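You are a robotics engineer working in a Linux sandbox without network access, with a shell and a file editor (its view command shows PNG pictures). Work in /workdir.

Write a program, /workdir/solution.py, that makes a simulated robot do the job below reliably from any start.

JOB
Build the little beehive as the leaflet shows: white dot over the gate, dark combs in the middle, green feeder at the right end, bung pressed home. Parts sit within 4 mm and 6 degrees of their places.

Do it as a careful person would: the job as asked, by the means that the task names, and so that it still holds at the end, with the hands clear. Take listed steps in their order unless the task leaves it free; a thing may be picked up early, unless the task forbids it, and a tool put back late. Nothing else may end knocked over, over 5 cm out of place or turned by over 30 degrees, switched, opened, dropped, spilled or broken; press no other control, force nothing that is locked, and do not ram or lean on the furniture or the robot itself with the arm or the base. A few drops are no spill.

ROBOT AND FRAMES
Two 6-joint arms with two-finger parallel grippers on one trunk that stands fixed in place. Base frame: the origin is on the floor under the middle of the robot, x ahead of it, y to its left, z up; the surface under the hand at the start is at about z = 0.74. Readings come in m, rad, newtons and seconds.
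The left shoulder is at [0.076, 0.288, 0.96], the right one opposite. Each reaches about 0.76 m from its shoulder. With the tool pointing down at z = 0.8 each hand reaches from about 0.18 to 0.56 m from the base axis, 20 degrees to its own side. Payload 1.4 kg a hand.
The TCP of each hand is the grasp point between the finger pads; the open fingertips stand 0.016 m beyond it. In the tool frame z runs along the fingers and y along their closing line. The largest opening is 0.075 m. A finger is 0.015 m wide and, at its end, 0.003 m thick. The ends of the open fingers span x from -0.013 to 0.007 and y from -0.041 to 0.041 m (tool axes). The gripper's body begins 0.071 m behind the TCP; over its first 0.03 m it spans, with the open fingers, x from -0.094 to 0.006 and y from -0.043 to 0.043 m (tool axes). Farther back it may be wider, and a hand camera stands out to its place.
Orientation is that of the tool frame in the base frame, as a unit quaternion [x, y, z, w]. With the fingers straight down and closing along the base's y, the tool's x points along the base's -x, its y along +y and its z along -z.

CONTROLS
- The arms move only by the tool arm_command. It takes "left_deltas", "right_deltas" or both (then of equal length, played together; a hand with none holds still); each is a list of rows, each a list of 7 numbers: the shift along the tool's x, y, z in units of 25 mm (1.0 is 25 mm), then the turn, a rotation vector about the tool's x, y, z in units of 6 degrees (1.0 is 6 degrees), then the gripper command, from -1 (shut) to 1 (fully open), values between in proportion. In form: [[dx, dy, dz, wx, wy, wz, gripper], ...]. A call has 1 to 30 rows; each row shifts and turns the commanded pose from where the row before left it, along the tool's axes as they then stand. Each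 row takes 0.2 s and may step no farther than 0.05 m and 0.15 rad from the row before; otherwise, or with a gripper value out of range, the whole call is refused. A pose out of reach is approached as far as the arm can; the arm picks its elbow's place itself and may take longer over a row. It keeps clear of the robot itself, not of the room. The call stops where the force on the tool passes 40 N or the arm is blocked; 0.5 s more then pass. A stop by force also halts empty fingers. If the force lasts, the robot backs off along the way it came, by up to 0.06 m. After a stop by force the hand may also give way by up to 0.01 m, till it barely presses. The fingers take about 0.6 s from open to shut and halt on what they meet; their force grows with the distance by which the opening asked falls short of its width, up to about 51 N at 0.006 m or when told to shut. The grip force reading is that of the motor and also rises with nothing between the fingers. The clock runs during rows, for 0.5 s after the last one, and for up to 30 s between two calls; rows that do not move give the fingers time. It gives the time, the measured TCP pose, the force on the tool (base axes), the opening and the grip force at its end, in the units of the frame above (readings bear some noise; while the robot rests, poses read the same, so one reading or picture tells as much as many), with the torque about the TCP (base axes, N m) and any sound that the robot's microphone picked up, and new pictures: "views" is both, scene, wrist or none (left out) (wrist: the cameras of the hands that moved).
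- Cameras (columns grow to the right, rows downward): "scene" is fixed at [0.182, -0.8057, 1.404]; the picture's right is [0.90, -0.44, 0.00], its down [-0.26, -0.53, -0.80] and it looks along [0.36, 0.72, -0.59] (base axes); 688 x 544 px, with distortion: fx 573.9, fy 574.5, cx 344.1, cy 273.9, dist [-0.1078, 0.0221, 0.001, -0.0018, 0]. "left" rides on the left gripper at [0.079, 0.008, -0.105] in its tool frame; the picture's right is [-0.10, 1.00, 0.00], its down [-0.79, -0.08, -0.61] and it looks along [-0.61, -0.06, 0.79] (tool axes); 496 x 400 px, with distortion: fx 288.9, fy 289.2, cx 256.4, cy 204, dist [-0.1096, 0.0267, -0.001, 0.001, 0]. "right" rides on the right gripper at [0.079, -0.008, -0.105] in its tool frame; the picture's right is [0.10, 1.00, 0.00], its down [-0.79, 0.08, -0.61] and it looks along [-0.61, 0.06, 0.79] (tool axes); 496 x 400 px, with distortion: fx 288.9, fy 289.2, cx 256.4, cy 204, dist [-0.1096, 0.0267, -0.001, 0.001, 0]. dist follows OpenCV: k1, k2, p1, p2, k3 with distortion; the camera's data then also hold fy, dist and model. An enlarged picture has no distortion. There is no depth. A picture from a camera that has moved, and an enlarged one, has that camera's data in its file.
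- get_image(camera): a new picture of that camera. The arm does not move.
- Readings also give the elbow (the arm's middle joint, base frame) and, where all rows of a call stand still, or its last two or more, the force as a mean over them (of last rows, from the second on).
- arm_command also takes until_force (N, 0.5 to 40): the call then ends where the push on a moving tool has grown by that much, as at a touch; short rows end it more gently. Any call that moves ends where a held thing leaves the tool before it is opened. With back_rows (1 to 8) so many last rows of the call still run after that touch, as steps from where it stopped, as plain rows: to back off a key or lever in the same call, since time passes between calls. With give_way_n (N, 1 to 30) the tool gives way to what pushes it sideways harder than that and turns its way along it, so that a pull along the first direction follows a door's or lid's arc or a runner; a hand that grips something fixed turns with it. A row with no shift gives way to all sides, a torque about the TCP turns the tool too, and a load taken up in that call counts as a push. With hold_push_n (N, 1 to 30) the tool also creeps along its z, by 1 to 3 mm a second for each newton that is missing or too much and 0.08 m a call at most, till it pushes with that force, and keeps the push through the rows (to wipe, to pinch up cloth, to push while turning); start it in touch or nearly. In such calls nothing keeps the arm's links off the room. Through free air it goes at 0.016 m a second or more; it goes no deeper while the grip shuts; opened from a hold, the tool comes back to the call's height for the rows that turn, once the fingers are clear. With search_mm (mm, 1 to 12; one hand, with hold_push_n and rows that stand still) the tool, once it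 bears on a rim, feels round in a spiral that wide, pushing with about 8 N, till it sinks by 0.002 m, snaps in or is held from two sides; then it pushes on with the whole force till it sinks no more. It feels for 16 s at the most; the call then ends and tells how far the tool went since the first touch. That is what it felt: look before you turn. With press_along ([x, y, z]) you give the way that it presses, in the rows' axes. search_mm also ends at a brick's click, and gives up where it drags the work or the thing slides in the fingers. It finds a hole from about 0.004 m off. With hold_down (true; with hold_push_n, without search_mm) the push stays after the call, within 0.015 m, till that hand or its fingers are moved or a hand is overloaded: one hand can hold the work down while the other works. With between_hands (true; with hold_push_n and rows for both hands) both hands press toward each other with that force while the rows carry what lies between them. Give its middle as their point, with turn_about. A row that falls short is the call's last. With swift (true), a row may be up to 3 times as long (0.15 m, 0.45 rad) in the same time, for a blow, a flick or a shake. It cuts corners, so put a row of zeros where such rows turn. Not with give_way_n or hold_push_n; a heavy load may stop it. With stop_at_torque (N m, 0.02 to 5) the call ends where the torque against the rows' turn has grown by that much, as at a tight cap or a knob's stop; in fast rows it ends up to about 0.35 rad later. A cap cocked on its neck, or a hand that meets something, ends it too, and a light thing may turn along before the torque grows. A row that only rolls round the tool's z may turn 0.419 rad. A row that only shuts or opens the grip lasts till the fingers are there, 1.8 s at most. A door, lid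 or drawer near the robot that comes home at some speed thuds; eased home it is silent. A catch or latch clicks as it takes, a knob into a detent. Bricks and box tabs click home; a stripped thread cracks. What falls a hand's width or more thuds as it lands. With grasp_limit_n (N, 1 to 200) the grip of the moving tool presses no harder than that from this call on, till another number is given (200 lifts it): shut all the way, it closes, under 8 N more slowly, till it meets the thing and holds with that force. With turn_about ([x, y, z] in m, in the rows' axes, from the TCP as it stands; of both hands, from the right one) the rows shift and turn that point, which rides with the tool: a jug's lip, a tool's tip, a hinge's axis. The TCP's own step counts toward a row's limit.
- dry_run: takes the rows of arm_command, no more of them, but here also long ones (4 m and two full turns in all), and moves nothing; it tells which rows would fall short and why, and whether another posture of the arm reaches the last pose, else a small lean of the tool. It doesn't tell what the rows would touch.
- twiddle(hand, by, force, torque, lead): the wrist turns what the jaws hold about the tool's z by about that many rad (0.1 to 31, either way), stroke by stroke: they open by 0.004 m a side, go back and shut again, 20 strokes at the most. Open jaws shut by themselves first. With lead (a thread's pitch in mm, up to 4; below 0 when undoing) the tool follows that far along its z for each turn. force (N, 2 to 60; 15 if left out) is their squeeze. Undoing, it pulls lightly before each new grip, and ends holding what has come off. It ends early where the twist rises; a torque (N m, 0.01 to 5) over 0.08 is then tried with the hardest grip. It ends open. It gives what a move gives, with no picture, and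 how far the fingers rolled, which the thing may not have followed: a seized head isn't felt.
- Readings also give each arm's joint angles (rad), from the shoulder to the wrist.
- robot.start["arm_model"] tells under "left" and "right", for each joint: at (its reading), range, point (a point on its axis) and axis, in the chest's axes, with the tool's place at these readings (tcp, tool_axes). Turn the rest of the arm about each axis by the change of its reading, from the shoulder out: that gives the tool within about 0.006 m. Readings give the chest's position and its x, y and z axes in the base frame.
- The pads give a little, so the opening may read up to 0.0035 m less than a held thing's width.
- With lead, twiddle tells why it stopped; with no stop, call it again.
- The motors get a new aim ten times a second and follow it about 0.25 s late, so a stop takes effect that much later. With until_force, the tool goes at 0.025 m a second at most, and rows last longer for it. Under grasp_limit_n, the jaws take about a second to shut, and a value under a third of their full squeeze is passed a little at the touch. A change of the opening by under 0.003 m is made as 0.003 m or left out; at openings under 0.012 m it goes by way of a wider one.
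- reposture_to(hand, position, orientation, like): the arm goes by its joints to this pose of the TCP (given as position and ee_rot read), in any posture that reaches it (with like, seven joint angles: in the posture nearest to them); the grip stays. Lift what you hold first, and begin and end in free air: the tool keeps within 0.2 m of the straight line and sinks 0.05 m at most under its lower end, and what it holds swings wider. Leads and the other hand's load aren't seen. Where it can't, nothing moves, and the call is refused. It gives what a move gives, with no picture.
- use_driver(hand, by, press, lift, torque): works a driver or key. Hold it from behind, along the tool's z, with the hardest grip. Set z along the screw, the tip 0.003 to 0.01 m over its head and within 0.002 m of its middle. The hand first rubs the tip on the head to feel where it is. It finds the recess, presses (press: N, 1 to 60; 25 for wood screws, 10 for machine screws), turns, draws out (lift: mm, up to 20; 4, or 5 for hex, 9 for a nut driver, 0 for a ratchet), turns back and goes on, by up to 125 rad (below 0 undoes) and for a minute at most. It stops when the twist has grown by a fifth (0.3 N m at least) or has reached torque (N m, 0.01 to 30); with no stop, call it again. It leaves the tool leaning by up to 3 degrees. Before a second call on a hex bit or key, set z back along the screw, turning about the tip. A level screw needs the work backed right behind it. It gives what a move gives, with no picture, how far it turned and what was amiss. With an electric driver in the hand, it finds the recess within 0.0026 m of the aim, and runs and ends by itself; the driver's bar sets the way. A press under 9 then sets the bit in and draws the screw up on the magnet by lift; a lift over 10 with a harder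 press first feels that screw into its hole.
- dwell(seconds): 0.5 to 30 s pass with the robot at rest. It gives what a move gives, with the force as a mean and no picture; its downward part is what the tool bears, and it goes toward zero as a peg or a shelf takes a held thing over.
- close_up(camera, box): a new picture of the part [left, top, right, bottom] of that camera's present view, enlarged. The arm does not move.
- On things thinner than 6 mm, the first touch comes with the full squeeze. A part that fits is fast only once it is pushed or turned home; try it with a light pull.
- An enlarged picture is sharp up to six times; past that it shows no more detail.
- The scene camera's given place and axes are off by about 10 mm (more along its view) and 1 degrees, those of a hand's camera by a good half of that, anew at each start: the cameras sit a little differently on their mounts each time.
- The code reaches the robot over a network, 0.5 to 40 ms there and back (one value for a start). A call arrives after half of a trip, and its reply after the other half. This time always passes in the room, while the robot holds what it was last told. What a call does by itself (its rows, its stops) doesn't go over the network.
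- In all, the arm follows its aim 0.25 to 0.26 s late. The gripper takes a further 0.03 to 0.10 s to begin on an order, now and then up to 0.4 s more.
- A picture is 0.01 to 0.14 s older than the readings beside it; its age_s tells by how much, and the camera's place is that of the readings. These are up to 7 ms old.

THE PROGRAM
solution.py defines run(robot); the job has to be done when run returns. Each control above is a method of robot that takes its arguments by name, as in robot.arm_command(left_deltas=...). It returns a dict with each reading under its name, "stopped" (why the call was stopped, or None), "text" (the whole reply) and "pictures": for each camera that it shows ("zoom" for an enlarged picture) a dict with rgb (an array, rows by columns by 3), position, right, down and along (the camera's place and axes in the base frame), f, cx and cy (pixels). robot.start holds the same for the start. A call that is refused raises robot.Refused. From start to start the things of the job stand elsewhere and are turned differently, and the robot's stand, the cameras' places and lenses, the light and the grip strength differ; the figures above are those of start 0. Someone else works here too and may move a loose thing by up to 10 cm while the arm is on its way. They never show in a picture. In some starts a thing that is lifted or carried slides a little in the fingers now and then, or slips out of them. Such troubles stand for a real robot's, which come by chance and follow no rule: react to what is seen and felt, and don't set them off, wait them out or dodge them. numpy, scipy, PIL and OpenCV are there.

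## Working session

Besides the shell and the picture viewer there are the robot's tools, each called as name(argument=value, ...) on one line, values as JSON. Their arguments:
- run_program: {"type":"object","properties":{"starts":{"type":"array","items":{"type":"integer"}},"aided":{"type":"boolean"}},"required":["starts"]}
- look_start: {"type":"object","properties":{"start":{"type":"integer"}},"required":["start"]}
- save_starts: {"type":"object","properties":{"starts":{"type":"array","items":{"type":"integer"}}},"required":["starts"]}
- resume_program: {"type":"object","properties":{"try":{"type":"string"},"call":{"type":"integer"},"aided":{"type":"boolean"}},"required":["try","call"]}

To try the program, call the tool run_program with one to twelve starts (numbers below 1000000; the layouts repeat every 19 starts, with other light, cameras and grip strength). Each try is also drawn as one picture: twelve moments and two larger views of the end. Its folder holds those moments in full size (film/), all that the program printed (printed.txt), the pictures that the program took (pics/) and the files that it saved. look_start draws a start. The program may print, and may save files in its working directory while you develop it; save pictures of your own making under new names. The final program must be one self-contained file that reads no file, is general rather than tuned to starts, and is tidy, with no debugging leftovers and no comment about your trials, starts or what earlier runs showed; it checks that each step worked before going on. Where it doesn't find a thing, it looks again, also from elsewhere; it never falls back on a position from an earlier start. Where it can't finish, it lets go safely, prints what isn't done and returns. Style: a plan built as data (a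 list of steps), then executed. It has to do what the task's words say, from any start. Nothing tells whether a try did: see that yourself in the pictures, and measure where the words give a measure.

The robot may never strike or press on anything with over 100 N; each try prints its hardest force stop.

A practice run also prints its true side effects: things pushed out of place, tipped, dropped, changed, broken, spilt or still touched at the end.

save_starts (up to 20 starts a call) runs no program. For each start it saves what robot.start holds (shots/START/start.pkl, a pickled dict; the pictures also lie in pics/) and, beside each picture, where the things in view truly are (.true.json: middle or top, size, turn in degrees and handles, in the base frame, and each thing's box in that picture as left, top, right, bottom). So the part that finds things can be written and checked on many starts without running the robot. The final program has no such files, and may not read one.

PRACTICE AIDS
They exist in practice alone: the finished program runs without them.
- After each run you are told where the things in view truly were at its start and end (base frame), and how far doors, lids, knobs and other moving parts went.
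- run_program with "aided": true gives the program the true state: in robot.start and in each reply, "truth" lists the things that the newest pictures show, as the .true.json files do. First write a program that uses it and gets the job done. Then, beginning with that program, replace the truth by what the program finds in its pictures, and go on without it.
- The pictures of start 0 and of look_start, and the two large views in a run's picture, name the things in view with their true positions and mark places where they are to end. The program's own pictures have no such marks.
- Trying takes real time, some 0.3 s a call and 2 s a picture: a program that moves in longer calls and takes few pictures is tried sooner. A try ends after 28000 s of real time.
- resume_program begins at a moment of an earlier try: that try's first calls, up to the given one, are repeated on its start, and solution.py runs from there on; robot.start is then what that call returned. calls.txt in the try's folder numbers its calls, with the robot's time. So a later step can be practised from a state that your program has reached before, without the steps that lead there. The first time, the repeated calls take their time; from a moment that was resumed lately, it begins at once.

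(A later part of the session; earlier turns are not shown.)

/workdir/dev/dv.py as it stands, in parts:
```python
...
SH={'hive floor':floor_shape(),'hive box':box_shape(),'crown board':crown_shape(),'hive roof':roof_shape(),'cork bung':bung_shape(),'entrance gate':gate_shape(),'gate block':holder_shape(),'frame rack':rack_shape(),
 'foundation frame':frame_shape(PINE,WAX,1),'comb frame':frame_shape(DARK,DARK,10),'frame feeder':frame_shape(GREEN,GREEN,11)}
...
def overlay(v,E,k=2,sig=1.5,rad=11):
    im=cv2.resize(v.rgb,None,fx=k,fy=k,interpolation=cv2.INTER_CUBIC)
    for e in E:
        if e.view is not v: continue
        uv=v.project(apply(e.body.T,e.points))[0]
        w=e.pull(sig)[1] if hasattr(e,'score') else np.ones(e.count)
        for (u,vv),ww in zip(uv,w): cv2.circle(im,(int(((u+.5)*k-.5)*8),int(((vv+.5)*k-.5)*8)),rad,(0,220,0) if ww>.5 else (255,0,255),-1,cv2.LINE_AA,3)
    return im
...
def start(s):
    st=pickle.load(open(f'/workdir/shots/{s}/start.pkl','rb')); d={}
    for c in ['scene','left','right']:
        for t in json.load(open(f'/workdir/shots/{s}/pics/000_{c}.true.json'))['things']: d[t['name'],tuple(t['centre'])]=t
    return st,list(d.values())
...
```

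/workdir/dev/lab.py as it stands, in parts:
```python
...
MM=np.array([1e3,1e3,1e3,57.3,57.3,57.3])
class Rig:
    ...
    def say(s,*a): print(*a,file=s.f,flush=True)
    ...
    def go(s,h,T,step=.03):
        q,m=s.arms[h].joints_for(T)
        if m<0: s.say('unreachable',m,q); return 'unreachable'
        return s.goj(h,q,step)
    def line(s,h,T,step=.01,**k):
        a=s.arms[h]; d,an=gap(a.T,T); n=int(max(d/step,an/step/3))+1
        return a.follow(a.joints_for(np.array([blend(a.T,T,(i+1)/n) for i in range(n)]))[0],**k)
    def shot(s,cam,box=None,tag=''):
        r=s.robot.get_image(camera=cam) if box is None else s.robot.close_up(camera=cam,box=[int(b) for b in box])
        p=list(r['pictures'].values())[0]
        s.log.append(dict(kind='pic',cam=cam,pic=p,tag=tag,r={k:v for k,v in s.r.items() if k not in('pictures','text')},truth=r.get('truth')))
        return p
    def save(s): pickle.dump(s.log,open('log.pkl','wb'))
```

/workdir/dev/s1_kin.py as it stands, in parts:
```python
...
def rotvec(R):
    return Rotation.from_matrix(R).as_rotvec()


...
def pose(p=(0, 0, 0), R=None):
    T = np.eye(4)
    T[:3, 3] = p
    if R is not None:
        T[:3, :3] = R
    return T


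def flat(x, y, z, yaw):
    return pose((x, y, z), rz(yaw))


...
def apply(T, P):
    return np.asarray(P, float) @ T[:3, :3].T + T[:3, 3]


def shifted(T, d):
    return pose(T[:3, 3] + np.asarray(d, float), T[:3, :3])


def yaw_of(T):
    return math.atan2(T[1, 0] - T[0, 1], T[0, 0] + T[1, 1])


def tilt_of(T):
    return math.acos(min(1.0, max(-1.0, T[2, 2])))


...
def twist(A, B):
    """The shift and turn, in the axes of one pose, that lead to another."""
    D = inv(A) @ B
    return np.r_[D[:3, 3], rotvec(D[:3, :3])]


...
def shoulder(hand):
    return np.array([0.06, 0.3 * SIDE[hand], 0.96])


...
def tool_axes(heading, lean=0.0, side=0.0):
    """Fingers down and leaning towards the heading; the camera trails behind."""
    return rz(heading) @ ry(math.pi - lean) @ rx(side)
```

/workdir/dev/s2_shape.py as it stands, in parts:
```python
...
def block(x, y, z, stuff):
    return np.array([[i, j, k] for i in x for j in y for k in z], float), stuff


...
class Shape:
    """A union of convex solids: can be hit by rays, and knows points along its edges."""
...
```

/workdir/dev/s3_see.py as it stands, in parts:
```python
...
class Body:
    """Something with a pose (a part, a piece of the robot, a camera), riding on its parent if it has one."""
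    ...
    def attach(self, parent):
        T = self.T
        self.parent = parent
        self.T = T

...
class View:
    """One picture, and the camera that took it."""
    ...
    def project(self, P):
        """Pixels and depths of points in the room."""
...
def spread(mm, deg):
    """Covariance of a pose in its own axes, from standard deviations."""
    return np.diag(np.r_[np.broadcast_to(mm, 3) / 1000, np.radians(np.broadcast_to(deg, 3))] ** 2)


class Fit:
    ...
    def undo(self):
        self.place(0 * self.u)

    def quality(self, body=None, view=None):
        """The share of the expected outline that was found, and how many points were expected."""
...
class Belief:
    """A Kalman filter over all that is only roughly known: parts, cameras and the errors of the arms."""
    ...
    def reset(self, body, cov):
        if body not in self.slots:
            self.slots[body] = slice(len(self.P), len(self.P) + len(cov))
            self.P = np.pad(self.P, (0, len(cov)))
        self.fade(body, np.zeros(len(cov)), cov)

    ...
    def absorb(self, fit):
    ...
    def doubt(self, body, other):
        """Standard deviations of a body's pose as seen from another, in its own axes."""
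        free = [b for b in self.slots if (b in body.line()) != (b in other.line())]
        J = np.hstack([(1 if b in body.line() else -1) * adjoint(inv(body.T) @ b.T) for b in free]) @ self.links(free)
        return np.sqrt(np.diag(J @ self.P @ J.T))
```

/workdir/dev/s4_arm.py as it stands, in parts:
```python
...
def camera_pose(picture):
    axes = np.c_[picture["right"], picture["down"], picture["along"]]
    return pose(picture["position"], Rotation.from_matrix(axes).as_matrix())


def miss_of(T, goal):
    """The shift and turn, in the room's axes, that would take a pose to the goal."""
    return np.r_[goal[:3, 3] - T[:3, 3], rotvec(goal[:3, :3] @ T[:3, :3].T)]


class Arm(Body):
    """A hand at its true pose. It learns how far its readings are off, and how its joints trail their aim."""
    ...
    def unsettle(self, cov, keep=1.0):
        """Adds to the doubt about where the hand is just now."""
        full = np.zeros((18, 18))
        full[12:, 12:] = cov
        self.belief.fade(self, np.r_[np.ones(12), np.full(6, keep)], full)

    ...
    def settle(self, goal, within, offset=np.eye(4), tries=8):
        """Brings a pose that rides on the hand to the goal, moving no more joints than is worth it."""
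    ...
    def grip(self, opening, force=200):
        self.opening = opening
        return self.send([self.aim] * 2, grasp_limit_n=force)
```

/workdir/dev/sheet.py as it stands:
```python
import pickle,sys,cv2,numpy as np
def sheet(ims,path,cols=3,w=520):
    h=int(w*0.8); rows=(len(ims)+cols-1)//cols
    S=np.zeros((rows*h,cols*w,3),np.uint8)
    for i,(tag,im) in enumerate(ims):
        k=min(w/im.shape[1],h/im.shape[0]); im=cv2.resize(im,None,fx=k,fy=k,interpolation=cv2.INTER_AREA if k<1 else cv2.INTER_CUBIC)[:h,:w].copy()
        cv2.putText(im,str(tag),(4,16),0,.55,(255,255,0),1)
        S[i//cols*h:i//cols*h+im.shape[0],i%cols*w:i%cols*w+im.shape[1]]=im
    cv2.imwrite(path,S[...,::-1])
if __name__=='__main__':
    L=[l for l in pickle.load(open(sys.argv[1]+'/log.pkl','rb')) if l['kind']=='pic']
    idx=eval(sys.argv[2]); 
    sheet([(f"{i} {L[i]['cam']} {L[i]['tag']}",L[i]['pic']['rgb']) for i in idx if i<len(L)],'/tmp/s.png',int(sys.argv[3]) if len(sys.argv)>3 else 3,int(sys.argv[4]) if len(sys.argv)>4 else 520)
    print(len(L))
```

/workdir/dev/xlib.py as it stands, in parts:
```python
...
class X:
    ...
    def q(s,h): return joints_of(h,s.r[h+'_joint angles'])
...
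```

run_program(starts=[4], aided=true)

```text
start 4: the program ran to its end; ended at 140 s after 143 calls; force stops 0; side effects: none; picture: runs/008_start4/film.png
truly, at the start (base frame, m): hive floor middle [0.67, 0.003, 0.758], turned 98.0 degrees; entrance gate middle [0.472, 0.191, 0.765], turned -118.0 degrees; hive box middle [0.7, 0.332, 0.795], turned 70.0 degrees; foundation frame middle [0.462, -0.134, 0.797], turned -93.0 degrees; foundation frame middle [0.455, -0.257, 0.797], turned -93.0 degrees; comb frame middle [0.46, -0.175, 0.797], turned -93.0 degrees; comb frame middle [0.451, -0.339, 0.797], turned -93.0 degrees; foundation frame middle [0.453, -0.298, 0.797], turned -93.0 degrees; frame feeder middle [0.458, -0.216, 0.797], turned -93.0 degrees; crown board middle [0.471, 0.385, 0.752], turned -80.0 degrees; hive roof middle [0.702, -0.339, 0.785], turned 90.0 degrees; cork bung middle [0.437, -0.005, 0.755], turned 174.0 degrees; gate block middle [0.472, 0.191, 0.748], turned -118.0 degrees; frame rack middle [0.457, -0.236, 0.789], turned -93.0 degrees
truly, at the end (base frame, m): hive floor middle [0.67, 0.003, 0.758], turned 98.0 degrees; entrance gate middle [0.472, 0.191, 0.765], turned -118.0 degrees; hive box middle [0.7, 0.332, 0.795], turned 70.0 degrees; foundation frame middle [0.462, -0.134, 0.797], turned -93.0 degrees; foundation frame middle [0.455, -0.257, 0.797], turned -93.0 degrees; comb frame middle [0.46, -0.175, 0.797], turned -93.0 degrees; comb frame middle [0.451, -0.339, 0.797], turned -93.0 degrees; foundation frame middle [0.453, -0.298, 0.797], turned -93.0 degrees; frame feeder middle [0.458, -0.216, 0.797], turned -93.0 degrees; crown board middle [0.471, 0.385, 0.752], turned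 -80.0 degrees; hive roof middle [0.702, -0.339, 0.785], turned 90.0 degrees; cork bung middle [0.437, -0.005, 0.755], turned 174.0 degrees; gate block middle [0.472, 0.191, 0.748], turned -118.0 degrees; frame rack middle [0.457, -0.236, 0.789], turned -93.0 degrees
```

```bash
cd /workdir; sed -E 's/([0-9]\.[0-9])[0-9]/\1/g; s/  */ /g' runs/008_start4/log.txt | cut -d'[' -f1,2,4 | head -115
```

```text
go lag [ 3.8 21.7 -15.4 -20.5 -12.5 12.8] q [-6. 3. -1.3] 
zero lag [ 3.7 21.6 -14.8 -19.9 -10.8 12.2] q [-5.9 2.3 -1.8 ] 
zero lag [ 3.7 21.4 -15.0 -18.3 -10.4 12.0] q [-5.9 2.4 -1.4] 
zero lag [ 4.0 21.3 -14.3 -18.0 -10.4 12.1] q [-5.8 2.4 -1.3] 
zero lag [ 3.8 21.2 -14.2 -17.9 -10.4 12.0] q [-5.8 2.4 -1.3] 
go lag [ 2.2 -25.0 11.5 -9.4 13.6 12.4] q [5.4 1.2 0.9] 
zero lag [ 2.2 -25.0 11.3 -8.8 12.5 12.5] q [5.6 0.1 1.1] 
zero lag [ 2.2 -24.4 10.2 -8.3 12.5 12.5] q [5.7 0.1 0.9] 
zero lag [ 2.0 -24.4 10.2 -8.2 12.4 12.4] q [5.6 0.1 1.4] 
zero lag [ 2.0 -24.3 10.1 -8.4 12.4 12.4] q [5.5 0.2 0.8 ] 
go lag [ -7.4 -27.6 22.1 -26.5 -15.1 -13.6] q [4.5 0.3 0.5] 
zero lag [ -7.5 -27.5 22.1 -26.5 -14.9 -12.6] q [4.8 0.6 0.9 ] 
zero lag [ -7.2 -27.3 22.0 -26.7 -14.5 -12.6] q [5.1 0.7 0.8 ] 
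zero lag [ -7.1 -27.4 21.9 -26.6 -14.5 -12.5] q [5.1 0.5 0.7 ] 
zero lag [ -7.1 -27.3 21.7 -26.7 -14.5 -12.5] q [4.7 0.6 0.7] 
joint 3
1 lag [ -6.7 -26.6 16.6 -17.3 -14.4 -12.4] q [5.8 1.3 0.8] 
1 lag [ -6.6 -23.9 9.8 -9.0 -14.4 -12.3] q [5.5 0.4 0.9] 
1 lag [ -6.7 -24.1 7.9 -4.4 -13.6 -12.7] q [4.6 0.7 1.5] 
1 lag [ -6.5 -24.0 7.7 -0.6 -12.5 -12.7] q [4.1 1. 0.2] 
1 lag [ -6.2 -20.8 2.3 3.5 -12.4 -12.6 ] q [5.4 1.3 0. ] 
1 lag [ -5.8 -21.4 2.7 7.4 -11.2 -11.9] q [ 2.9 0.9 -0.9] 
1 lag [ -5.6 -20.8 2.0 11.4 -11.0 -10.8] q [4.6 0.9 0.1] 
1 lag [ -5.3 -18.6 0.6 15.4 -10.6 -10.8] q [4.2 1.2 0. ] 
1 lag [ -5.0 -19.2 1.2 16.6 -10.5 -9.7] q [ 3.1 0.4 -0.2] 
1 lag [ -4.8 -19.1 1.0 20.5 -10.4 -9.6] q [ 3. 1.2 -0.6] 
1 lag [ -5.0 -18.5 0.9 12.3 -10.5 -9.7] q [ 2.9 1.8 -0.6] 
1 lag [ -4.6 -18.5 0.6 16.2 -9.3 -9.6 ] q [ 3.3 0.8 -0.1] 
1 lag [ -4.8 -18.1 0.5 18.7 -10.5 -9.6] q [3.7 0.8 0. ] 
1 lag [ -4.7 -18.1 -0.4 22.4 -10.5 -9.5] q [5.4 0.3 0.9] 
-1 lag [ -4.9 -17.7 -0.8 18.3 -10.5 -9.6] q [ 4.9 0.2 -0.5] 
-1 lag [ -4.7 -18.1 -0.6 14.3 -10.5 -9.5] q [ 3.6 1.2 -0.6] 
-1 lag [ -4.5 -18.0 -0.2 8.7 -10.5 -9.4] q [3.6 0.7 0.1] 
-1 lag [ -4.1 -17.9 -0.4 5.2 -9.6 -9.6] q [ 1.2 -0.5 -0.8] 
-1 lag [ -3.7 -17.5 -1.0 2.2 -8.4 -9.5] q [ 3.8 0. -0.2] 
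-1 lag [ -3.7 -17.6 -0.3 -2.9 -8.4 -9.5] q [1.7 0.9 0.1] 
-1 lag [ -3.5 -17.2 -0.8 -5.9 -8.4 -9.4] q [4. 1.1 0.5] 
-1 lag [ -3.5 -17.2 -0.8 -9.9 -8.4 -9.4] q [ 3.2 0.4 -0.1] 
-1 lag [ -3.3 -17.4 -0.7 -13.8 -8.4 -9.3] q [0.9 0.3 0.2] 
-1 lag [ -3.3 -16.9 -0.5 -11.3 -9.1 -8.0] q [ 3.8 0.7 -0.1] 
-1 lag [ -3.1 -17.0 -0.2 -15.2 -9.1 -8.0] q [ 2.4 1.3 -0.2] 
-1 lag [ -3.0 -16.7 -0.5 -13.7 -8.7 -7.0] q [ 2.7 0.7 -0.4] 
-1 lag [ -3.1 -16.6 -0.7 -11.0 -7.8 -7.4] q [ 1.6 0.1 -0.4] 
-1 lag [ -3.4 -16.8 -0.5 -14.9 -8.0 -7.5 ] q [ 0.7 -0.4 -1. ] 
-1 lag [ -4.0 -16.5 -0.1 -13.5 -8.0 -7.7] q [1.1 0.2 0.2] 
-1 lag [ -4.1 -16.8 -0.1 -10.6 -8.9 -7.5] q [ 2.6 0.4 -0.1] 
-1 lag [ -3.7 -16.8 0.0 -14.6 -8.0 -7.7] q [ 0.1 0.4 -1.3] 
-1 lag [ -5.0 -15.6 -0.7 -13.4 -8.9 -7.9 ] q [2.4 0.4 0. ] 
joint 1
1 lag [ -4.4 -11.7 -0.4 -12.1 -8.9 -7.6] q [2.1 1.5 0.3] 
1 lag [ -3.8 -9. 0.3 -11.7 -7.8 -7.8] q [-0.2 -0.1 -0.3] 
1 lag [-3.8 -4.7 -0.1 -9.7 -7.8 -7.8] q [1.9 0.3 0.4] 
1 lag [-4.7 -0.9 0.3 -7.5 -8.9 -7.8] q [-0.6 0.9 -0.1] 
1 lag [-5.0 3.0 0.3 -7.5 -8.9 -7.9] q [0.1 0.5 0.1] 
1 lag [-3.7 6.9 0.2 -7.5 -8.6 -7.4] q [-0.6 0. 0.3] 
1 lag [-4.2 10.8 0.1 -7.4 -8.8 -7.5] q [-0.6 0.1 1.4] 
1 lag [-4.3 14.3 0.1 -6.5 -8.9 -7.6] q [-1.4 1.1 1.1] 
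1 lag [-4.3 18.2 0.0 -6.4 -8.9 -7.6] q [-0.7 0.8 1.4] 
1 lag [-4.1 21.4 -0.0 -0.1 -8.8 -7.5] q [-1.7 0. 0.4] 
1 lag [-4.3 20.7 -0.0 -0.5 -8.9 -7.6] q [-1. 0.1 1.6] 
1 lag [-3.2 16.0 -0.1 -0.9 -8.8 -8.1] q [-2.5 -0.1 -0.1] 
1 lag [-3.2 18.7 -0.1 -0.8 -8.8 -8.1] q [-1.8 0.1 0.6] 
1 lag [-3.4 20.2 -0.2 -0.3 -8.8 -8.2] q [-0.4 1.1 2.5] 
-1 lag [-4.5 16.0 -0.0 -0.8 -8.9 -7.6] q [-2.1 -0.5 0.8] 
-1 lag [-3.6 11.8 0.3 -1.2 -8.7 -7.3] q [-2.4 -0.6 -0.7] 
-1 lag [-2.9 8.0 0.1 -0.8 -7.7 -7.3] q [-1.8 0.3 -0.4] 
-1 lag [-4.3 4.6 -0.3 -0.7 -8.9 -7.6 ] q [0.5 0.5 0.2] 
-1 lag [-4. 0.8 -0.3 -0.8 -8.9 -7.4] q [-0.5 0. 0.6] 
-1 lag [-3.4 -3.0 -0.5 -0.3 -8.9 -8.2] q [-0.3 0.3 -0.5] 
-1 lag [-3.5 -7.2 -0.1 -0.8 -8.6 -7.2] q [ 0.6 1. -0.2] 
-1 lag [ -3.3 -10.9 -0.2 -0.3 -8.6 -7.2] q [-0.6 1.4 -0.7] 
-1 lag [ -2.2 -14.3 -0.4 -0.0 -7.1 -7.1] q [2.6 0.6 0.3] 
-1 lag [ -2.2 -18.3 -0.0 -0.7 -7.1 -7.1] q [ 0.8 1.3 -0.7] 
-1 lag [ -2.2 -22.1 0.0 -0.7 -7.1 -7.1] q [ 1.7 1.6 -1.8] 
-1 lag [ -2.7 -25.3 -0.5 -0.2 -7.2 -7.3] q [ 2.3 0.9 -0.8] 
-1 lag [ -3.0 -28.7 -0.6 0.3 -7.2 -7.4] q [ 2.6 -0.1 -0.1] 
-1 lag [ -3.0 -22.2 -0.6 0.2 -7.7 -7.5 ] q [4.3 0.4 0.1] 
-1 lag [ -2.8 -20.8 -1. 0.5 -7.1 -7.4] q [3.3 0.3 0.1] 
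-1 lag [ -2.7 -25.2 0.0 -0.0 -7.1 -7.4] q [ 2.5 0.6 -1.2] 
-1 lag [ -3.0 -27.1 -0.4 0.0 -7.1 -7.5] q [ 3.8 1. -0.4] 
-1 lag [ -2.8 -29.8 -0.7 0.3 -7.1 -7.4] q [ 2.4 -0.2 -1.3] 
joint 2
1 lag [ -2.7 -25.1 2.2 1.1 -7.1 -7.4] q [ 3.9 -0.1 0.3] 
1 lag [ -2.5 -22.1 4.4 0.6 -7.1 -7.3] q [6.1 0.1 0.5] 
1 lag [ -2.7 -20.8 4.2 0.5 -7.1 -7.4] q [5.4 0.1 0.9] 
1 lag [ -3.5 -20.8 8. 0.5 -6.9 -6.7] q [ 2.9 1. -1. ] 
1 lag [ -2.7 -20.9 12.0 0.2 -7.1 -7.4] q [ 2.8 -0.3 0.6] 
1 lag [ -3.6 -20.4 8.4 1.2 -8.0 -7.4] q [4.9 0.2 1.3] 
1 lag [ -3.4 -20.4 12.2 1.1 -6.8 -5.7] q [4.5 0.7 0.7] 
1 lag [ -3.2 -20.6 9.3 0.9 -7.9 -6.2] q [ 4.2 -0.2 1. ] 
1 lag [ -3.2 -20.6 13.0 0.8 -7.9 -6.2] q [4.5 0.7 0.9] 
1 lag [ -2.8 -20.9 17.3 0.1 -7.9 -6.1] q [3.4 0. 0.9] 
1 lag [ -2.8 -20.9 21.0 0.0 -7.9 -6.1] q [ 4.1 -0.3 1.1] 
1 lag [ -2.8 -19.6 12.2 0.7 -7.0 -6.3] q [4.2 0.2 0.1] 
1 lag [ -2.4 -19.7 14.5 0.6 -7.0 -6.2] q [5.1 0.6 1.1] 
1 lag [ -3.0 -19.7 14.8 0.8 -7.1 -6.4] q [3.5 0.4 0.1] 
-1 lag [ -3.2 -19.9 11.0 0.9 -7.1 -6.5] q [ 2.4 0.4 -0.8] 
-1 lag [ -3.9 -19.6 6.9 0.7 -7.3 -6.7] q [ 1.7 -0.4 0.5] 
-1 lag [ -3.0 -19.4 2.9 0.6 -7.1 -6.4] q [3.1 0.1 0.6] 
-1 lag [ -3.0 -19.6 -0.8 0.8 -7.1 -6.4] q [ 2.3 -1.3 -1.8] 
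-1 lag [ -2.8 -19.3 -4.7 0.6 -7.1 -6.3] q [ 0.2 0.3 -2. ] 
-1 lag [ -2.8 -18.7 -8.5 1. -7.1 -6.3] q [ 0.4 0.5 -1.1] 
-1 lag [ -2.7 -19.1 -11.4 0.3 -7.9 -5.9] q [-1.3 0.2 -1.4] 
-1 lag [ -3.3 -19.1 -14.8 0.4 -7.1 -6.6] q [-0.3 0.3 -1. ] 
-1 lag [ -3.7 -18.7 -12.5 -0.1 -8. -6.4] q [-1.1 0. -2.5] 
-1 lag [ -3.1 -18.4 -13.8 0.7 -7.9 -6.1] q [ 1.3 1.4 -1.8] 
-1 lag [ -3.1 -18.6 -13.2 -0.4 -6.8 -5.6] q [-1.5 -0.2 -2.5] 
-1 lag [ -3.9 -18.1 -16.9 0.3 -7.1 -5.8] q [-0.6 -0.1 -2.3] 
-1 lag [ -3.5 -18.1 -15.6 0.8 -6.8 -5.7] q [-0.2 0.5 -1.8] 
-1 lag [ -3.3 -18. -16.1 0.8 -6.8 -5.7 ] q [-0.8 0. -2.1] 
-1 lag [ -2.9 -18.9 -11.4 0.3 -7.6 -5.2] q [-0.4 0.1 -1.9] 
-1 lag [ -3.1 -18.2 -15.4 0.4 -7.8 -6.2] q [-1.1 0.4 -1.8] 
-1 lag [ -3.2 -18.4 -11.1 0.4 -7.8 -6.3] q [-1.9 -0.8 -2.6] 
-1 lag [ -2.6 -18.4 -13.1 0.8 -7.8 -6.1] q [ 0.5 -0.2 -2.1] 
joint 4
```

```bash
cd /workdir/dev; cat > t12.py <<'E'
from lab import *
from dv import start,overlay,sheet
import time
class Fake: pass
D=[];ims=[]
t=time.time()
for s in range(19):
    rb=Fake(); rb.start=start(s)[0]; B=Belief()
    for h in SIDE:
        a=Arm(h,rb,B,None); c0=a.camera.local.copy(); v=View(rb.start['pictures'][h],a.camera)
        F=B.fit([v],a.fingers,a.fingers+[a]); B.absorb(F)
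        d=np.r_[a.camera.local[:3,3]-c0[:3,3],rotvec(a.camera.local[:3,:3]@c0[:3,:3].T)]*MM; D.append(d)
        if s<6: print(s,h,d,F.quality(),B.doubt(a.camera,a)*MM)
        if s in(0,7,9): ims.append((s,overlay(v,F.edges)))
D=np.array(D); print(D.mean(0),D.std(0),D[::2].mean(0),D[1::2].mean(0),time.time()-t)
sheet(ims,'/tmp/s.png',3,640)
E
python3 t12.py
```

```text
0 left [-4.62  0.27  0.65 -0.04 -0.07  0.15] (np.float64(0.9562974534593187), 111) [0.79 0.59 0.47 0.32 0.31 0.24]
0 right [ 1.06  0.03 11.25  0.4   0.21 -0.18] (np.float64(0.9138906835540523), 123) [0.72 0.64 0.6  0.33 0.29 0.25]
1 left [ 0.58 -3.43  0.12  0.2   0.06  0.08] (np.float64(0.9424682057231938), 109) [0.78 0.66 0.53 0.33 0.3  0.25]
1 right [-2.56  0.73  2.81 -0.23 -0.04  0.04] (np.float64(0.8754062652587891), 112) [0.75 0.59 0.45 0.32 0.3  0.24]
2 left [-7.53 -2.56  2.62 -0.05 -0.04  0.2 ] (np.float64(0.8960180802778764), 110) [0.79 0.66 0.65 0.31 0.32 0.25]
2 right [ 1.76  1.91  6.03 -0.22  0.15 -0.13] (np.float64(0.8846609181371229), 116) [0.76 0.64 0.53 0.33 0.29 0.25]
3 left [ 3.36 -0.02  1.51  0.03  0.2   0.05] (np.float64(0.8339602383700284), 110) [0.81 0.68 0.6  0.34 0.31 0.26]
3 right [ 3.67  2.96 -1.72 -0.48  0.01  0.06] (np.float64(0.7882861731187353), 106) [0.85 0.7  0.64 0.34 0.32 0.26]
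4 left [ 1.5  -0.36 -7.38  0.03 -0.23  0.1 ] (np.float64(0.9819976963947729), 97) [0.83 0.7  0.64 0.33 0.32 0.25]
4 right [-4.9  -4.86  3.11  0.05  0.02  0.3 ] (np.float64(0.8730453622752222), 116) [0.76 0.61 0.5  0.32 0.31 0.25]
5 left [-6.01  1.12 -1.5   0.06 -0.25  0.02] (np.float64(0.9703253630165741), 107) [0.79 0.64 0.61 0.31 0.31 0.25]
5 right [ 6.25  3.86 -0.96  0.15  0.17 -0.27] (np.float64(0.8900489450615143), 107) [0.82 0.7  0.58 0.34 0.31 0.25]
[ 0.36  0.11  2.48  0.02  0.   -0.  ] [5.04 2.32 4.77 0.24 0.15 0.14] [ 1.06 -0.38  0.57  0.1  -0.02  0.03] [-0.33  0.59  4.4  -0.05  0.02 -0.03] 1.841125726699829
```

View /tmp/s.png

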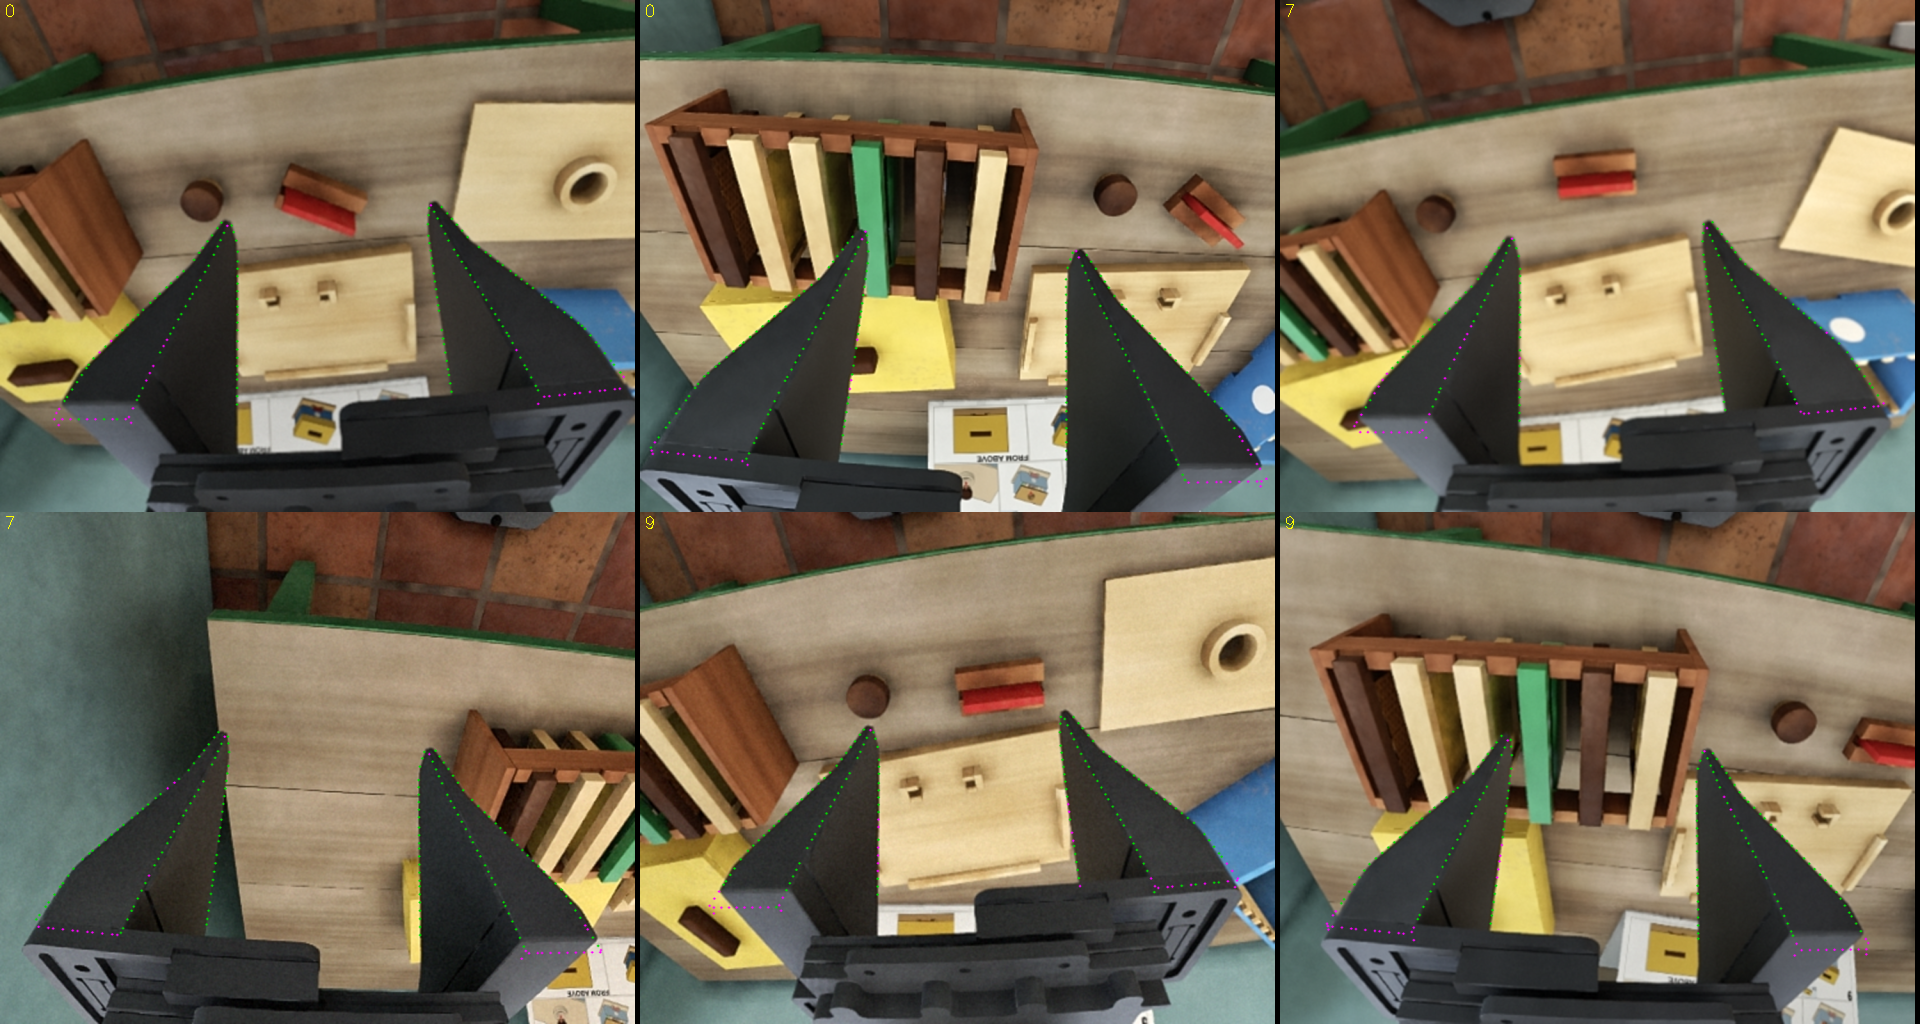

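```bash
cd /workdir/dev; cat >> lab.py <<'E'

from dv import SH,overlay,sheet
class Lab(Rig):
    def __init__(s,robot):
        super().__init__(robot); s.n=0
        s.scene=Body('scene',None,camera_pose(robot.start['pictures']['scene'])); s.belief.reset(s.scene,spread((10,10,18),1.2))
        s.sv=View(robot.start['pictures']['scene'],s.scene)
        s.table=Body('table',Shape([block((250,1100),(-700,800),(700,740),TABLE)],.05),np.eye(4)); s.parts=[]
        for t in robot.start['truth']:
            if t['name'] in SH:
                b=Body(t['name'],SH[t['name']],flat(*t['centre'][:2],t['foot_top_z'][0],math.radians(t['yaw']))); s.parts.append(b)
                s.belief.reset(b,spread((.6,.6,.3),(.05,.05,.4)))
        for h,a in s.arms.items():
            F=s.belief.fit([View(robot.start['pictures'][h],a.camera)],a.fingers,a.fingers+[a]); s.belief.absorb(F)
        s.fit([s.sv],s.parts,'start scene')
        for h,a in s.arms.items(): s.fit([View(robot.start['pictures'][h],a.camera)],s.parts,'start '+h)
    def part(s,name,k=0): return sorted([p for p in s.parts if name in p.name],key=lambda p:p.T[1,3])[k]
    def bodies(s): return s.parts+[s.table]+[b for a in s.arms.values() for b in [a]+a.fingers+a.limbs]
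    def fit(s,views,shown,tag,ok=.4):
        before={h:a.T for h,a in s.arms.items()}
        F=s.belief.fit(views,shown,s.bodies()); q=F.quality()
        for v in views: cv2.imwrite(f'o{s.n:03d}.jpg',overlay(v,F.edges)[...,::-1]); s.n+=1
        if q[0]>ok: s.belief.absorb(F)
        else: F.undo()
        s.say(f'fit o{s.n-1}',tag,np.round(q,2),[(b.name[-6:],round(float(F.quality(b)[0]),2)) for b in shown if F.quality(b)[1]>8 and len(shown)<4],*[f'{h} {miss_of(before[h],a.T)*MM}' for h,a in s.arms.items() if gap(before[h],a.T)[0]>3e-4])
        return F
    def view(s,cam,around=None,tag=''):
        if cam!='scene': return View(s.shot(cam,tag=tag),s.arms[cam].camera)
        if around is None: return View(s.shot(cam,tag=tag),s.scene)
        uv=s.sv.project(around)[0]; c=(uv.max(0)+uv.min(0))/2; e=np.maximum(((uv.max(0)-uv.min(0))/2+8),[58,45]); e=np.maximum(e,e[::-1]*[1.27,1/1.27])
        e=np.minimum(e,s.sv.size/2); c=np.clip(c,e,s.sv.size-e)
        return View(s.shot(cam,np.r_[c-e,c+e],tag),s.scene)
    def look(s,h,shown,tag,scene=None):
        v=[s.view(h,tag=tag)]
        if scene is not None: v.append(s.view('scene',apply(scene.T,scene.shape.corners),tag))
        return s.fit(v,shown,tag)
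    def truth(s,name):
        return [(t['centre'],t['yaw'],t['tilt']) for l in s.log[::-1] if l['kind']=='pic' for t in l['truth'] or [] if name==t['name']][:1]
    def pick(s,h,p,G,opening=.05,lift=.06,force=200):
        a=s.arms[h]; W=np.array([1,1,1.5,1,1,1])/MM
        a.opening=opening
        T=p.T@G; s.go(h,shifted(T,[0,0,.13])); s.look(h,s.parts,'far'); s.line(h,shifted(p.T@G,[0,0,.035]),.02); s.look(h,s.parts,'near')
        a.settle(shifted(p.T@G,[0,0,.035]),2*W,tries=3); s.line(h,p.T@G); ok=a.settle(p.T@G,W,tries=5); s.say('at grasp',p.name,ok,miss_of(a.T,p.T@G)*MM)
        s.look(h,[p],'grasp'); s.say('   after look',miss_of(a.T,p.T@G)*MM)
        s.say('   grip',a.grip(0,force),a.gap,s.r[h+'_gripper_force'],miss_of(a.T,p.T@G)*MM,'F',a.force)
        p.attach(a); s.belief.reset(p,spread(3,4)); a.unsettle(spread(2,.6)); T0=a.T; L0=p.local; b0=a.bias.copy()
        s.say('   lift',s.line(h,shifted(T0,[0,0,lift])),miss_of(a.T,shifted(T0,[0,0,lift]))*MM,'F',a.force,s.r[h+'_torque'])
        ok=a.settle(shifted(T0,[0,0,lift]),2*W,tries=5); s.say('   settled',ok,'bias',(a.bias-b0)*1e3,'F',a.force,s.r[h+'_torque'])
        s.look(h,s.parts,'held',p); s.say('   slip',twist(L0,p.local)*MM,'gap',a.gap,'est',apply(p.T,p.shape.centre)*1e3,math.degrees(yaw_of(p.T)),math.degrees(tilt_of(p.T)),'truth',s.truth(p.name))
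        return T0
    def drop(s,h,p,T0,opening=.05):
        a=s.arms[h]; W=np.array([1,1,1.5,1,1,1])/MM
        s.line(h,shifted(T0,[0,0,.008])); a.settle(shifted(T0,[0,0,.008]),W,tries=4); s.line(h,shifted(T0,[0,0,-.002]),.004); a.grip(opening); p.attach(None); s.belief.reset(p,spread(4,3))
        s.line(h,shifted(a.T,[0,0,.12]),.02); s.look(h,s.parts,'left')
E
cat > ../solution.py <<'E'
import sys; sys.path.insert(0,'/workdir/dev')
from lab import *
d=math.radians
def G(p,head,lean): return pose(np.array(p)/1000,tool_axes(d(head),d(lean)))
def run(robot):
  R=Lab(robot)
  try:
    for h in SIDE: R.go(h,pose(shoulder(h)+[.25,.08*SIDE[h],.05],tool_axes(0,d(20))))
    p=R.part('floor'); T0=R.pick('left',p,G((-34,-68,35),90,30),.04,.03); R.drop('left',p,pose(T0[:3,3]+[0.0,-.075,0],rz(d(0))@T0[:3,:3]),.04)
    p=R.part('gate',0) if R.part('gate',0).name=='entrance gate' else R.part('gate',1)
    T0=R.pick('left',p,G((0,0,32),0,30),.04,.07); R.drop('left',p,T0,.03)
    p=R.part('crown'); T0=R.pick('left',p,G((0,0,26),90,25),.075,.12); R.drop('left',p,T0,.075)
    p=R.part('box'); T0=R.pick('left',p,G((0,66,100),180,50),.05,.05); R.drop('left',p,T0)
    R.go('left',pose(shoulder('left')+[.3,-.12,.02],tool_axes(d(-60),d(50))))
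    for n,k in (('comb',1),('foundation',2),('feeder',0)):
        p=R.part(n,k); T0=R.pick('right',p,G((0,0,96),90,40),.034,.11); R.view('left',tag='side'); R.drop('right',p,T0,.03)
    p=R.part('roof'); T0=R.pick('right',p,G((-30,0,83),0,40),.05,.12); R.view('left',tag='side'); R.drop('right',p,T0)
    p=R.part('bung'); hd=35-math.degrees(yaw_of(p.T)); T0=R.pick('right',p,G((0,0,29),hd+25,15),.07,.15); R.view('left',tag='side'); R.drop('right',p,T0,.06)
  finally: R.save()
E
```

```text
(no output)
```

run_program(starts=[9], aided=true)

```text
start 9: the program ran to its end; ended at 314 s after 246 calls; force stops 1, the hardest at 40 N; side effects: none; picture: runs/009_start9/film.png
truly, at the start (base frame, m): hive floor middle [0.539, 0.1, 0.758], turned -85.0 degrees; entrance gate middle [0.378, 0.164, 0.765], turned -89.0 degrees; hive box middle [0.641, 0.508, 0.795], turned -140.0 degrees; foundation frame middle [0.374, -0.1, 0.797], turned -86.0 degrees; foundation frame middle [0.383, -0.222, 0.797], turned -86.0 degrees; comb frame middle [0.377, -0.141, 0.797], turned -86.0 degrees; comb frame middle [0.389, -0.304, 0.797], turned -86.0 degrees; foundation frame middle [0.386, -0.263, 0.797], turned -86.0 degrees; frame feeder middle [0.38, -0.182, 0.797], turned -86.0 degrees; crown board middle [0.362, 0.379, 0.752], turned -88.0 degrees; hive roof middle [0.652, -0.267, 0.785], turned 7.0 degrees; cork bung middle [0.365, 0.043, 0.755], turned -30.0 degrees; frame rack middle [0.382, -0.202, 0.789], turned -86.0 degrees; gate block middle [0.378, 0.164, 0.748], turned -89.0 degrees
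truly, at the end (base frame, m): hive floor middle [0.543, 0.034, 0.758], turned -87.0 degrees; entrance gate middle [0.383, 0.164, 0.765], turned -90.0 degrees; hive box middle [0.641, 0.505, 0.795], turned -142.0 degrees; foundation frame middle [0.673, -0.244, 0.8], turned -158.0 degrees; foundation frame middle [0.557, -0.307, 0.798], turned -151.0 degrees; comb frame middle [0.609, -0.278, 0.849], turned -166.0 degrees; comb frame middle [0.486, -0.345, 0.797], turned -150.0 degrees; foundation frame middle [0.522, -0.326, 0.797], turned -151.0 degrees; frame feeder middle [0.583, -0.291, 0.8], turned -162.0 degrees; crown board middle [0.368, 0.379, 0.752], turned -88.0 degrees; hive roof middle [0.75, -0.38, 0.785], turned 5.0 degrees; cork bung middle [0.321, 0.078, 0.755], turned -21.0 degrees; gate block middle [0.382, 0.165, 0.748], turned -90.0 degrees; frame rack middle [0.576, -0.298, 0.789], turned -151.0 degrees
```

```bash
cd /workdir; sed -E 's/([0-9]\.[0-9][0-9])[0-9]{3,}/\1/g; s/  */ /g' runs/009_start9/log.txt | cut -c1-250
```

```text
fit o0 start scene [ 0.9 337. ] []
fit o1 start left [ 0.89 324. ] [] left [ 0.85 3.49 2.53 0.89 0.99 -1.04]
fit o2 start right [ 0.77 524. ] [] left [-0.2 0.17 -0.3 -0.01 -0.05 0. ] right [ 2.55 -5.12 0.67 -2.1 0.77 1.52]
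fit o3 far [ 0.99 138. ] [] left [-2.46 2. -1.33 0.22 0.47 -0.12]
fit o4 near [ 0.98 189. ] [] left [ 1.35 0.42 -0.1 -0.01 0.29 0.04]
at grasp hive floor False [-1.15 0.81 -1.39 -0.11 0.39 -0.08]
fit o5 grasp [ 0.92 153. ] [(' floor', 0.92)] left [ 1.5 -0.72 0.6 -0.06 -0.12 0.09]
 after look [-2.64 1.53 -1.99 -0.05 0.51 -0.19]
 grip None 0.0198 52.1 [-2.18 0.5 -2.1 -0.31 0.4 -0.52] F [-0.44 0.25 3.66]
 lift None [11.66 -4.71 15.35 -1.06 -2.8 -0.71] F [ 0.6 0.6 -5.9] [-0.17, -0.11, 0.07]
 settled True bias [ 0. -25.71 -4.8 -50.74 0. -6.2 ] F [ 3.3 -1.2 -6.4] [0.18, 0.38, -0.06]
fit o7 held [ 0.93 509. ] [] left [-2.33 0.72 -2.96 0.04 0.68 -0.16]
 slip [ 0.11 -0.17 -0.67 -0.65 0.39 0.09] gap 0.0198 est [534.22 100.5 782.66] -85.27 1.40 truth [([0.534, 0.1, 0.782], -85.0, 1)]
fit o8 left [ 0.98 137. ] [] left [-0.28 0.82 -0.11 0.29 0.17 -0.17]
fit o9 far [ 0.55 261. ] [] left [-1.74 -1.28 0.82 0.25 -0.82 0.09]
fit o10 near [ 0.84 238. ] [] left [ 0.31 0.41 0.95 -0.18 0.12 -0.01]
at grasp entrance gate True [-0.91 0.67 0.27 0.31 0.24 -0.09]
fit o11 grasp [ 0.74 25. ] [('e gate', 0.74)] left [ 0.86 0.09 -0.09 -0.01 0. 0. ]
 after look [-1.77 0.57 0.36 0.32 0.23 -0.11]
 grip None 0.0072 51.9 [-2.25 0.39 0.53 0.32 0.36 -0.09] F [-1.1 -0.28 1.72]
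 lift None [ 0.02 0.06 -0.44 -0.2 -0.2 0.04] F [ 0.5 -0.6 -1.6] [-0.06, -0.03, 0.02]
 settled True bias [ 0. -0.92 3.04 -3.92 0. 0. ] F [ 0.5 -0.6 -1.6] [-0.06, -0.03, 0.02]
fit o13 held [ 0.78 469. ] [] left [-0.48 0.9 0.76 -0.29 0.26 0. ]
 slip [ 0.05 2.38 -0.32 0.39 -0.11 -0.84] gap 0.0072 est [379.46 165.21 835.93] -90.11 0.20 truth [([0.38, 0.165, 0.835], -90.0, 1)]
fit o14 left [ 0.52 232. ] [] left [-1.29 -0.67 0.24 0.02 -0.19 -0.06]
fit o15 far [ 0.85 228. ] [] left [ 1.81 -2.09 -0.93 -0.83 -0.15 -0.34]
fit o16 near [ 0.92 155. ] [] left [ 0.65 0.98 0.07 -0.24 -0.02 0.23]
at grasp crown board False [ 2.69 1.43 -0.78 0.21 -0.32 -0.07]
fit o17 grasp [ 0.99 115. ] [(' board', 0.99)] left [ 0.17 0.64 0.86 0.07 -0.03 0.1 ]
 after look [ 2.53 0.77 -1.65 0.14 -0.29 -0.2 ]
 grip None 0.0513 51.7 [-6.95 -0.59 -2.11 -0.16 2.04 0.21] F [-5.79 -0.29 16.21]
 lift None [ 0.44 1.12 5.57 -0.16 -0.12 0.81] F [-0.3 -0.9 -3.8] [0.08, -0.04, 0.03]
 settled True bias [ 0.28 -4.32 -5.49 8.41 0. 0.51] F [ 0.7 0.9 -3. ] [0.04, 0.0, -0.05]
fit o19 held [ 0.88 447. ] [] left [-0.41 0.2 -0.68 -0.02 0.18 -0.19]
 slip [-0.56 4.09 0.36 -0.09 0.05 -0.17] gap 0.0513 est [366.36 380.47 872. ] -87.99 0.58 truth [([0.367, 0.379, 0.871], -88.0, 1)]
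fit o20 left [ 0.87 207. ] [] left [ 1.05 1.06 0.3 -0.14 -0.07 0.11]
unreachable -0.03 [ 0.17 1.18 0.23 0.91 -0.4 -0.37]
fit o21 far [ 0.87 206. ] [] left [-0.72 -0.43 -0.37 0.01 0.07 0.01]
fit o22 near [ 0.75 132. ] [] left [-0.49 -1.15 -4.13 -0.33 0.21 -0.19]
at grasp hive box True [-0.18 -0.13 0.1 -0.14 0.03 -0.28]
fit o23 grasp [ 0.06 11. ] [('ve box', 0.06)]
 after look [-0.18 -0.13 0.1 -0.14 0.03 -0.28]
 grip None 0.0137 51.8 [-1.73 -0.95 -2.23 -0.24 0.43 -0.43] F [-5.33 -0.68 1.37]
 lift None [14.46 4.25 36.49 1.76 -4.64 -0.55] F [-2.4 0.4 -6.5] [-0.1, -0.26, 0.0]
 settled True bias [ 0. -22.31 -16.9 -24.03 -6.77 12.06] F [ 2. 0.7 -6.8] [-0.22, -0.22, 0.02]
fit o25 held [ 0.95 370. ] [] left [-1.11 0.49 -4.83 -0.31 0.07 0.14]
 slip [ 0.47 -0.31 0.99 -0.22 -0.04 0.08] gap 0.0137 est [638.9 506.49 839.53] -139.85 0.85 truth [([0.639, 0.505, 0.839], -140.0, 1)]
fit o26 left [ 0.17 75. ] []
fit o27 far [ 0.4 320. ] [] right [-2.01 -1.92 -1.89 0.09 0.32 0.27]
fit o28 near [ 0.25 462. ] []
at grasp comb frame True [-0.46 0.13 -0.79 0.04 0.02 0.17]
fit o29 grasp [ 0.21 58. ] [(' frame', 0.07)]
 after look [-0.46 0.13 -0.79 0.04 0.02 0.17]
 grip None 0.0171 52.0 [-1.66 2.8 -1.11 0.45 0.61 1.42] F [ 0.23 -0.9 2.6 ]
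 lift None [-2. -2.15 -1.13 0.07 0.27 -0.04] F [-0.1 -0.5 -3. ] [0.06, 0.0, 0.07]
 settled True bias [ 0.48 -3.12 3.89 1.3 0. 0. ] F [ 0.7 0. -2.3] [0.04, -0.06, 0.0]
fit o31 held [ 0.36 373. ] []
 slip [0. 0. 0. 0. 0. 0.] gap 0.0171 est [ 377.96 -141.22 908.89] -85.99 0.32 truth [([0.385, -0.186, 0.797], -89.0, 0)]
fit o32 left [ 0.84 132. ] [] right [-0.1 -0.97 -1.92 -0.05 0.03 -0.11]
fit o33 far [ 0.48 344. ] [] right [-0.56 0.56 -2.48 -0.17 -0.34 -0.15]
fit o34 near [ 0.27 359. ] []
at grasp foundation frame False [-5.39 -3.52 -5.13 -0.44 0.84 0.25]
fit o35 grasp [ 0.29 49. ] [(' frame', 0.01)]
 after look [-5.39 -3.52 -5.13 -0.44 0.84 0.25]
 grip None 0.0 38.1 [-3.12 6.81 0.41 1.88 0.28 1.14] F [ 0.35 -0.28 9.27]
 lift None [19.49 2.19 7.6 0.87 -3.23 -0.56] F [ 0.7 -0.6 -2.5] [0.0, -0.02, 0.02]
 settled True bias [-11.11 7. -11.43 -17.54 -10.46 -7.72] F [-0.6 1.1 -1.7] [0.02, -0.01, -0.05]
fit o37 held [ 0.39 306. ] []
 slip [0. 0. 0. 0. 0. 0.] gap 0.0 est [374.58 -98.37 909.49] -85.50 0.80 truth [([0.386, -0.144, 0.849], -90.0, 40)]
fit o38 left [ 0.43 353. ] [] right [ 0.18 -0.94 -2.01 0.05 -0.21 -0.05]
fit o39 far [ 0.3 419. ] []
fit o40 near [ 0.22 429. ] []
at grasp frame feeder True [-0.21 -0.44 0.15 -0.38 -0.26 0.88]
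fit o41 grasp [ 0.06 59. ] [('feeder', 0.03)]
 after look [-0.21 -0.44 0.15 -0.38 -0.26 0.88]
 grip None 0.0194 52.0 [-1.29 0.4 -0.35 -0.61 0.08 2.1 ] F [ 2.85 1.4 -0.04]
 lift None [ 8.73 -0.61 -3.3 -0.15 0.02 0.17] F [ 0.5 -0.8 -3. ] [0.02, -0.02, 0.03]
 settled True bias [ -6.56 27.07 -5.64 -17.96 0. -0.17] F [-3.2 -1.9 -1.8] [0.03, 0.1, 0.01]
fit o43 held [ 0.27 370. ] []
 slip [0. 0. 0. 0. 0. 0.] gap 0.019 est [ 379.63 -180.39 909.68] -86.14 0.82 truth [([0.401, -0.224, 0.797], -92.0, 0)]
fit o44 left [ 0.22 529. ] []
fit o45 far [ 0.22 127. ] []
fit o46 near [ 0.3 134. ] []
at grasp hive roof False [ -3.31 -48.59 -26.05 -11.55 4.23 -11.47]
fit o47 grasp [ 0.02 102. ] [('e roof', 0.01)]
 after look [ -3.31 -48.59 -26.05 -11.55 4.23 -11.47]
 grip None 0.008 51.8 [ -1.11 -57.54 -29.9 -13.79 4.04 -12.37] F [-2.7 0.47 2.54]
 lift None [20.32 1.33 -0.16 -0.07 -1.01 -0.03] F [-0.4 0.4 -3.7] [0.05, -0.05, 0.0]
 settled True bias [ 0. 25.68 -67.86 22.32 -2.85 0. ] F [-6. 0.5 -1.2] [0.0, 0.08, -0.05]
fit o49 held [ 0.16 289. ] []
 slip [0. 0. 0. 0. 0. 0.] gap 0.008 est [ 653.61 -266.53 901.88] 7.21 0.89 truth [([0.75, -0.38, 0.785], 5.0, 0)]
fit o50 left [ 0.08 42. ] []
fit o51 far [ 0.55 175. ] [] right [-0.51 2.79 -2.2 -0.26 -0.11 -0.11]
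fit o52 near [ 0.37 179. ] []
at grasp cork bung False [-0.36 10.7 5.88 5.26 3.95 -0.62]
fit o53 grasp [ 0.02 24. ] [('k bung', 0.02)]
 after look [-0.36 10.7 5.88 5.26 3.95 -0.62]
 grip None 0.0 39.9 [-0.05 9.77 7.03 4.91 4.03 -0.52] F [ 2.09 2.3 -0.85]
 lift None [30.34 -2.33 28.46 1.88 0.39 0.1 ] F [ 0.4 -0.4 -2.3] [0.08, -0.03, 0.04]
 settled False bias [-30.42 13.98 -81. 78.56 -40.92 -27.45] F [-3.9 -4. -0.5] [0.03, -0.04, -0.04]
fit o55 held [ 0.47 274. ] [] right [-1.44 0.31 1.41 -0.17 0.2 -0.08]
 slip [ 0.05 0.21 0.31 -0.24 -0.26 0.01] gap 0.0 est [356.49 29.38 887.69] -30.44 1.52 truth [([0.321, 0.078, 0.755], -21.0, 0)]
fit o56 left [ 0.52 210. ] [] right [-0.64 -1.07 -0.83 -0.25 0.15 -0.36]
```

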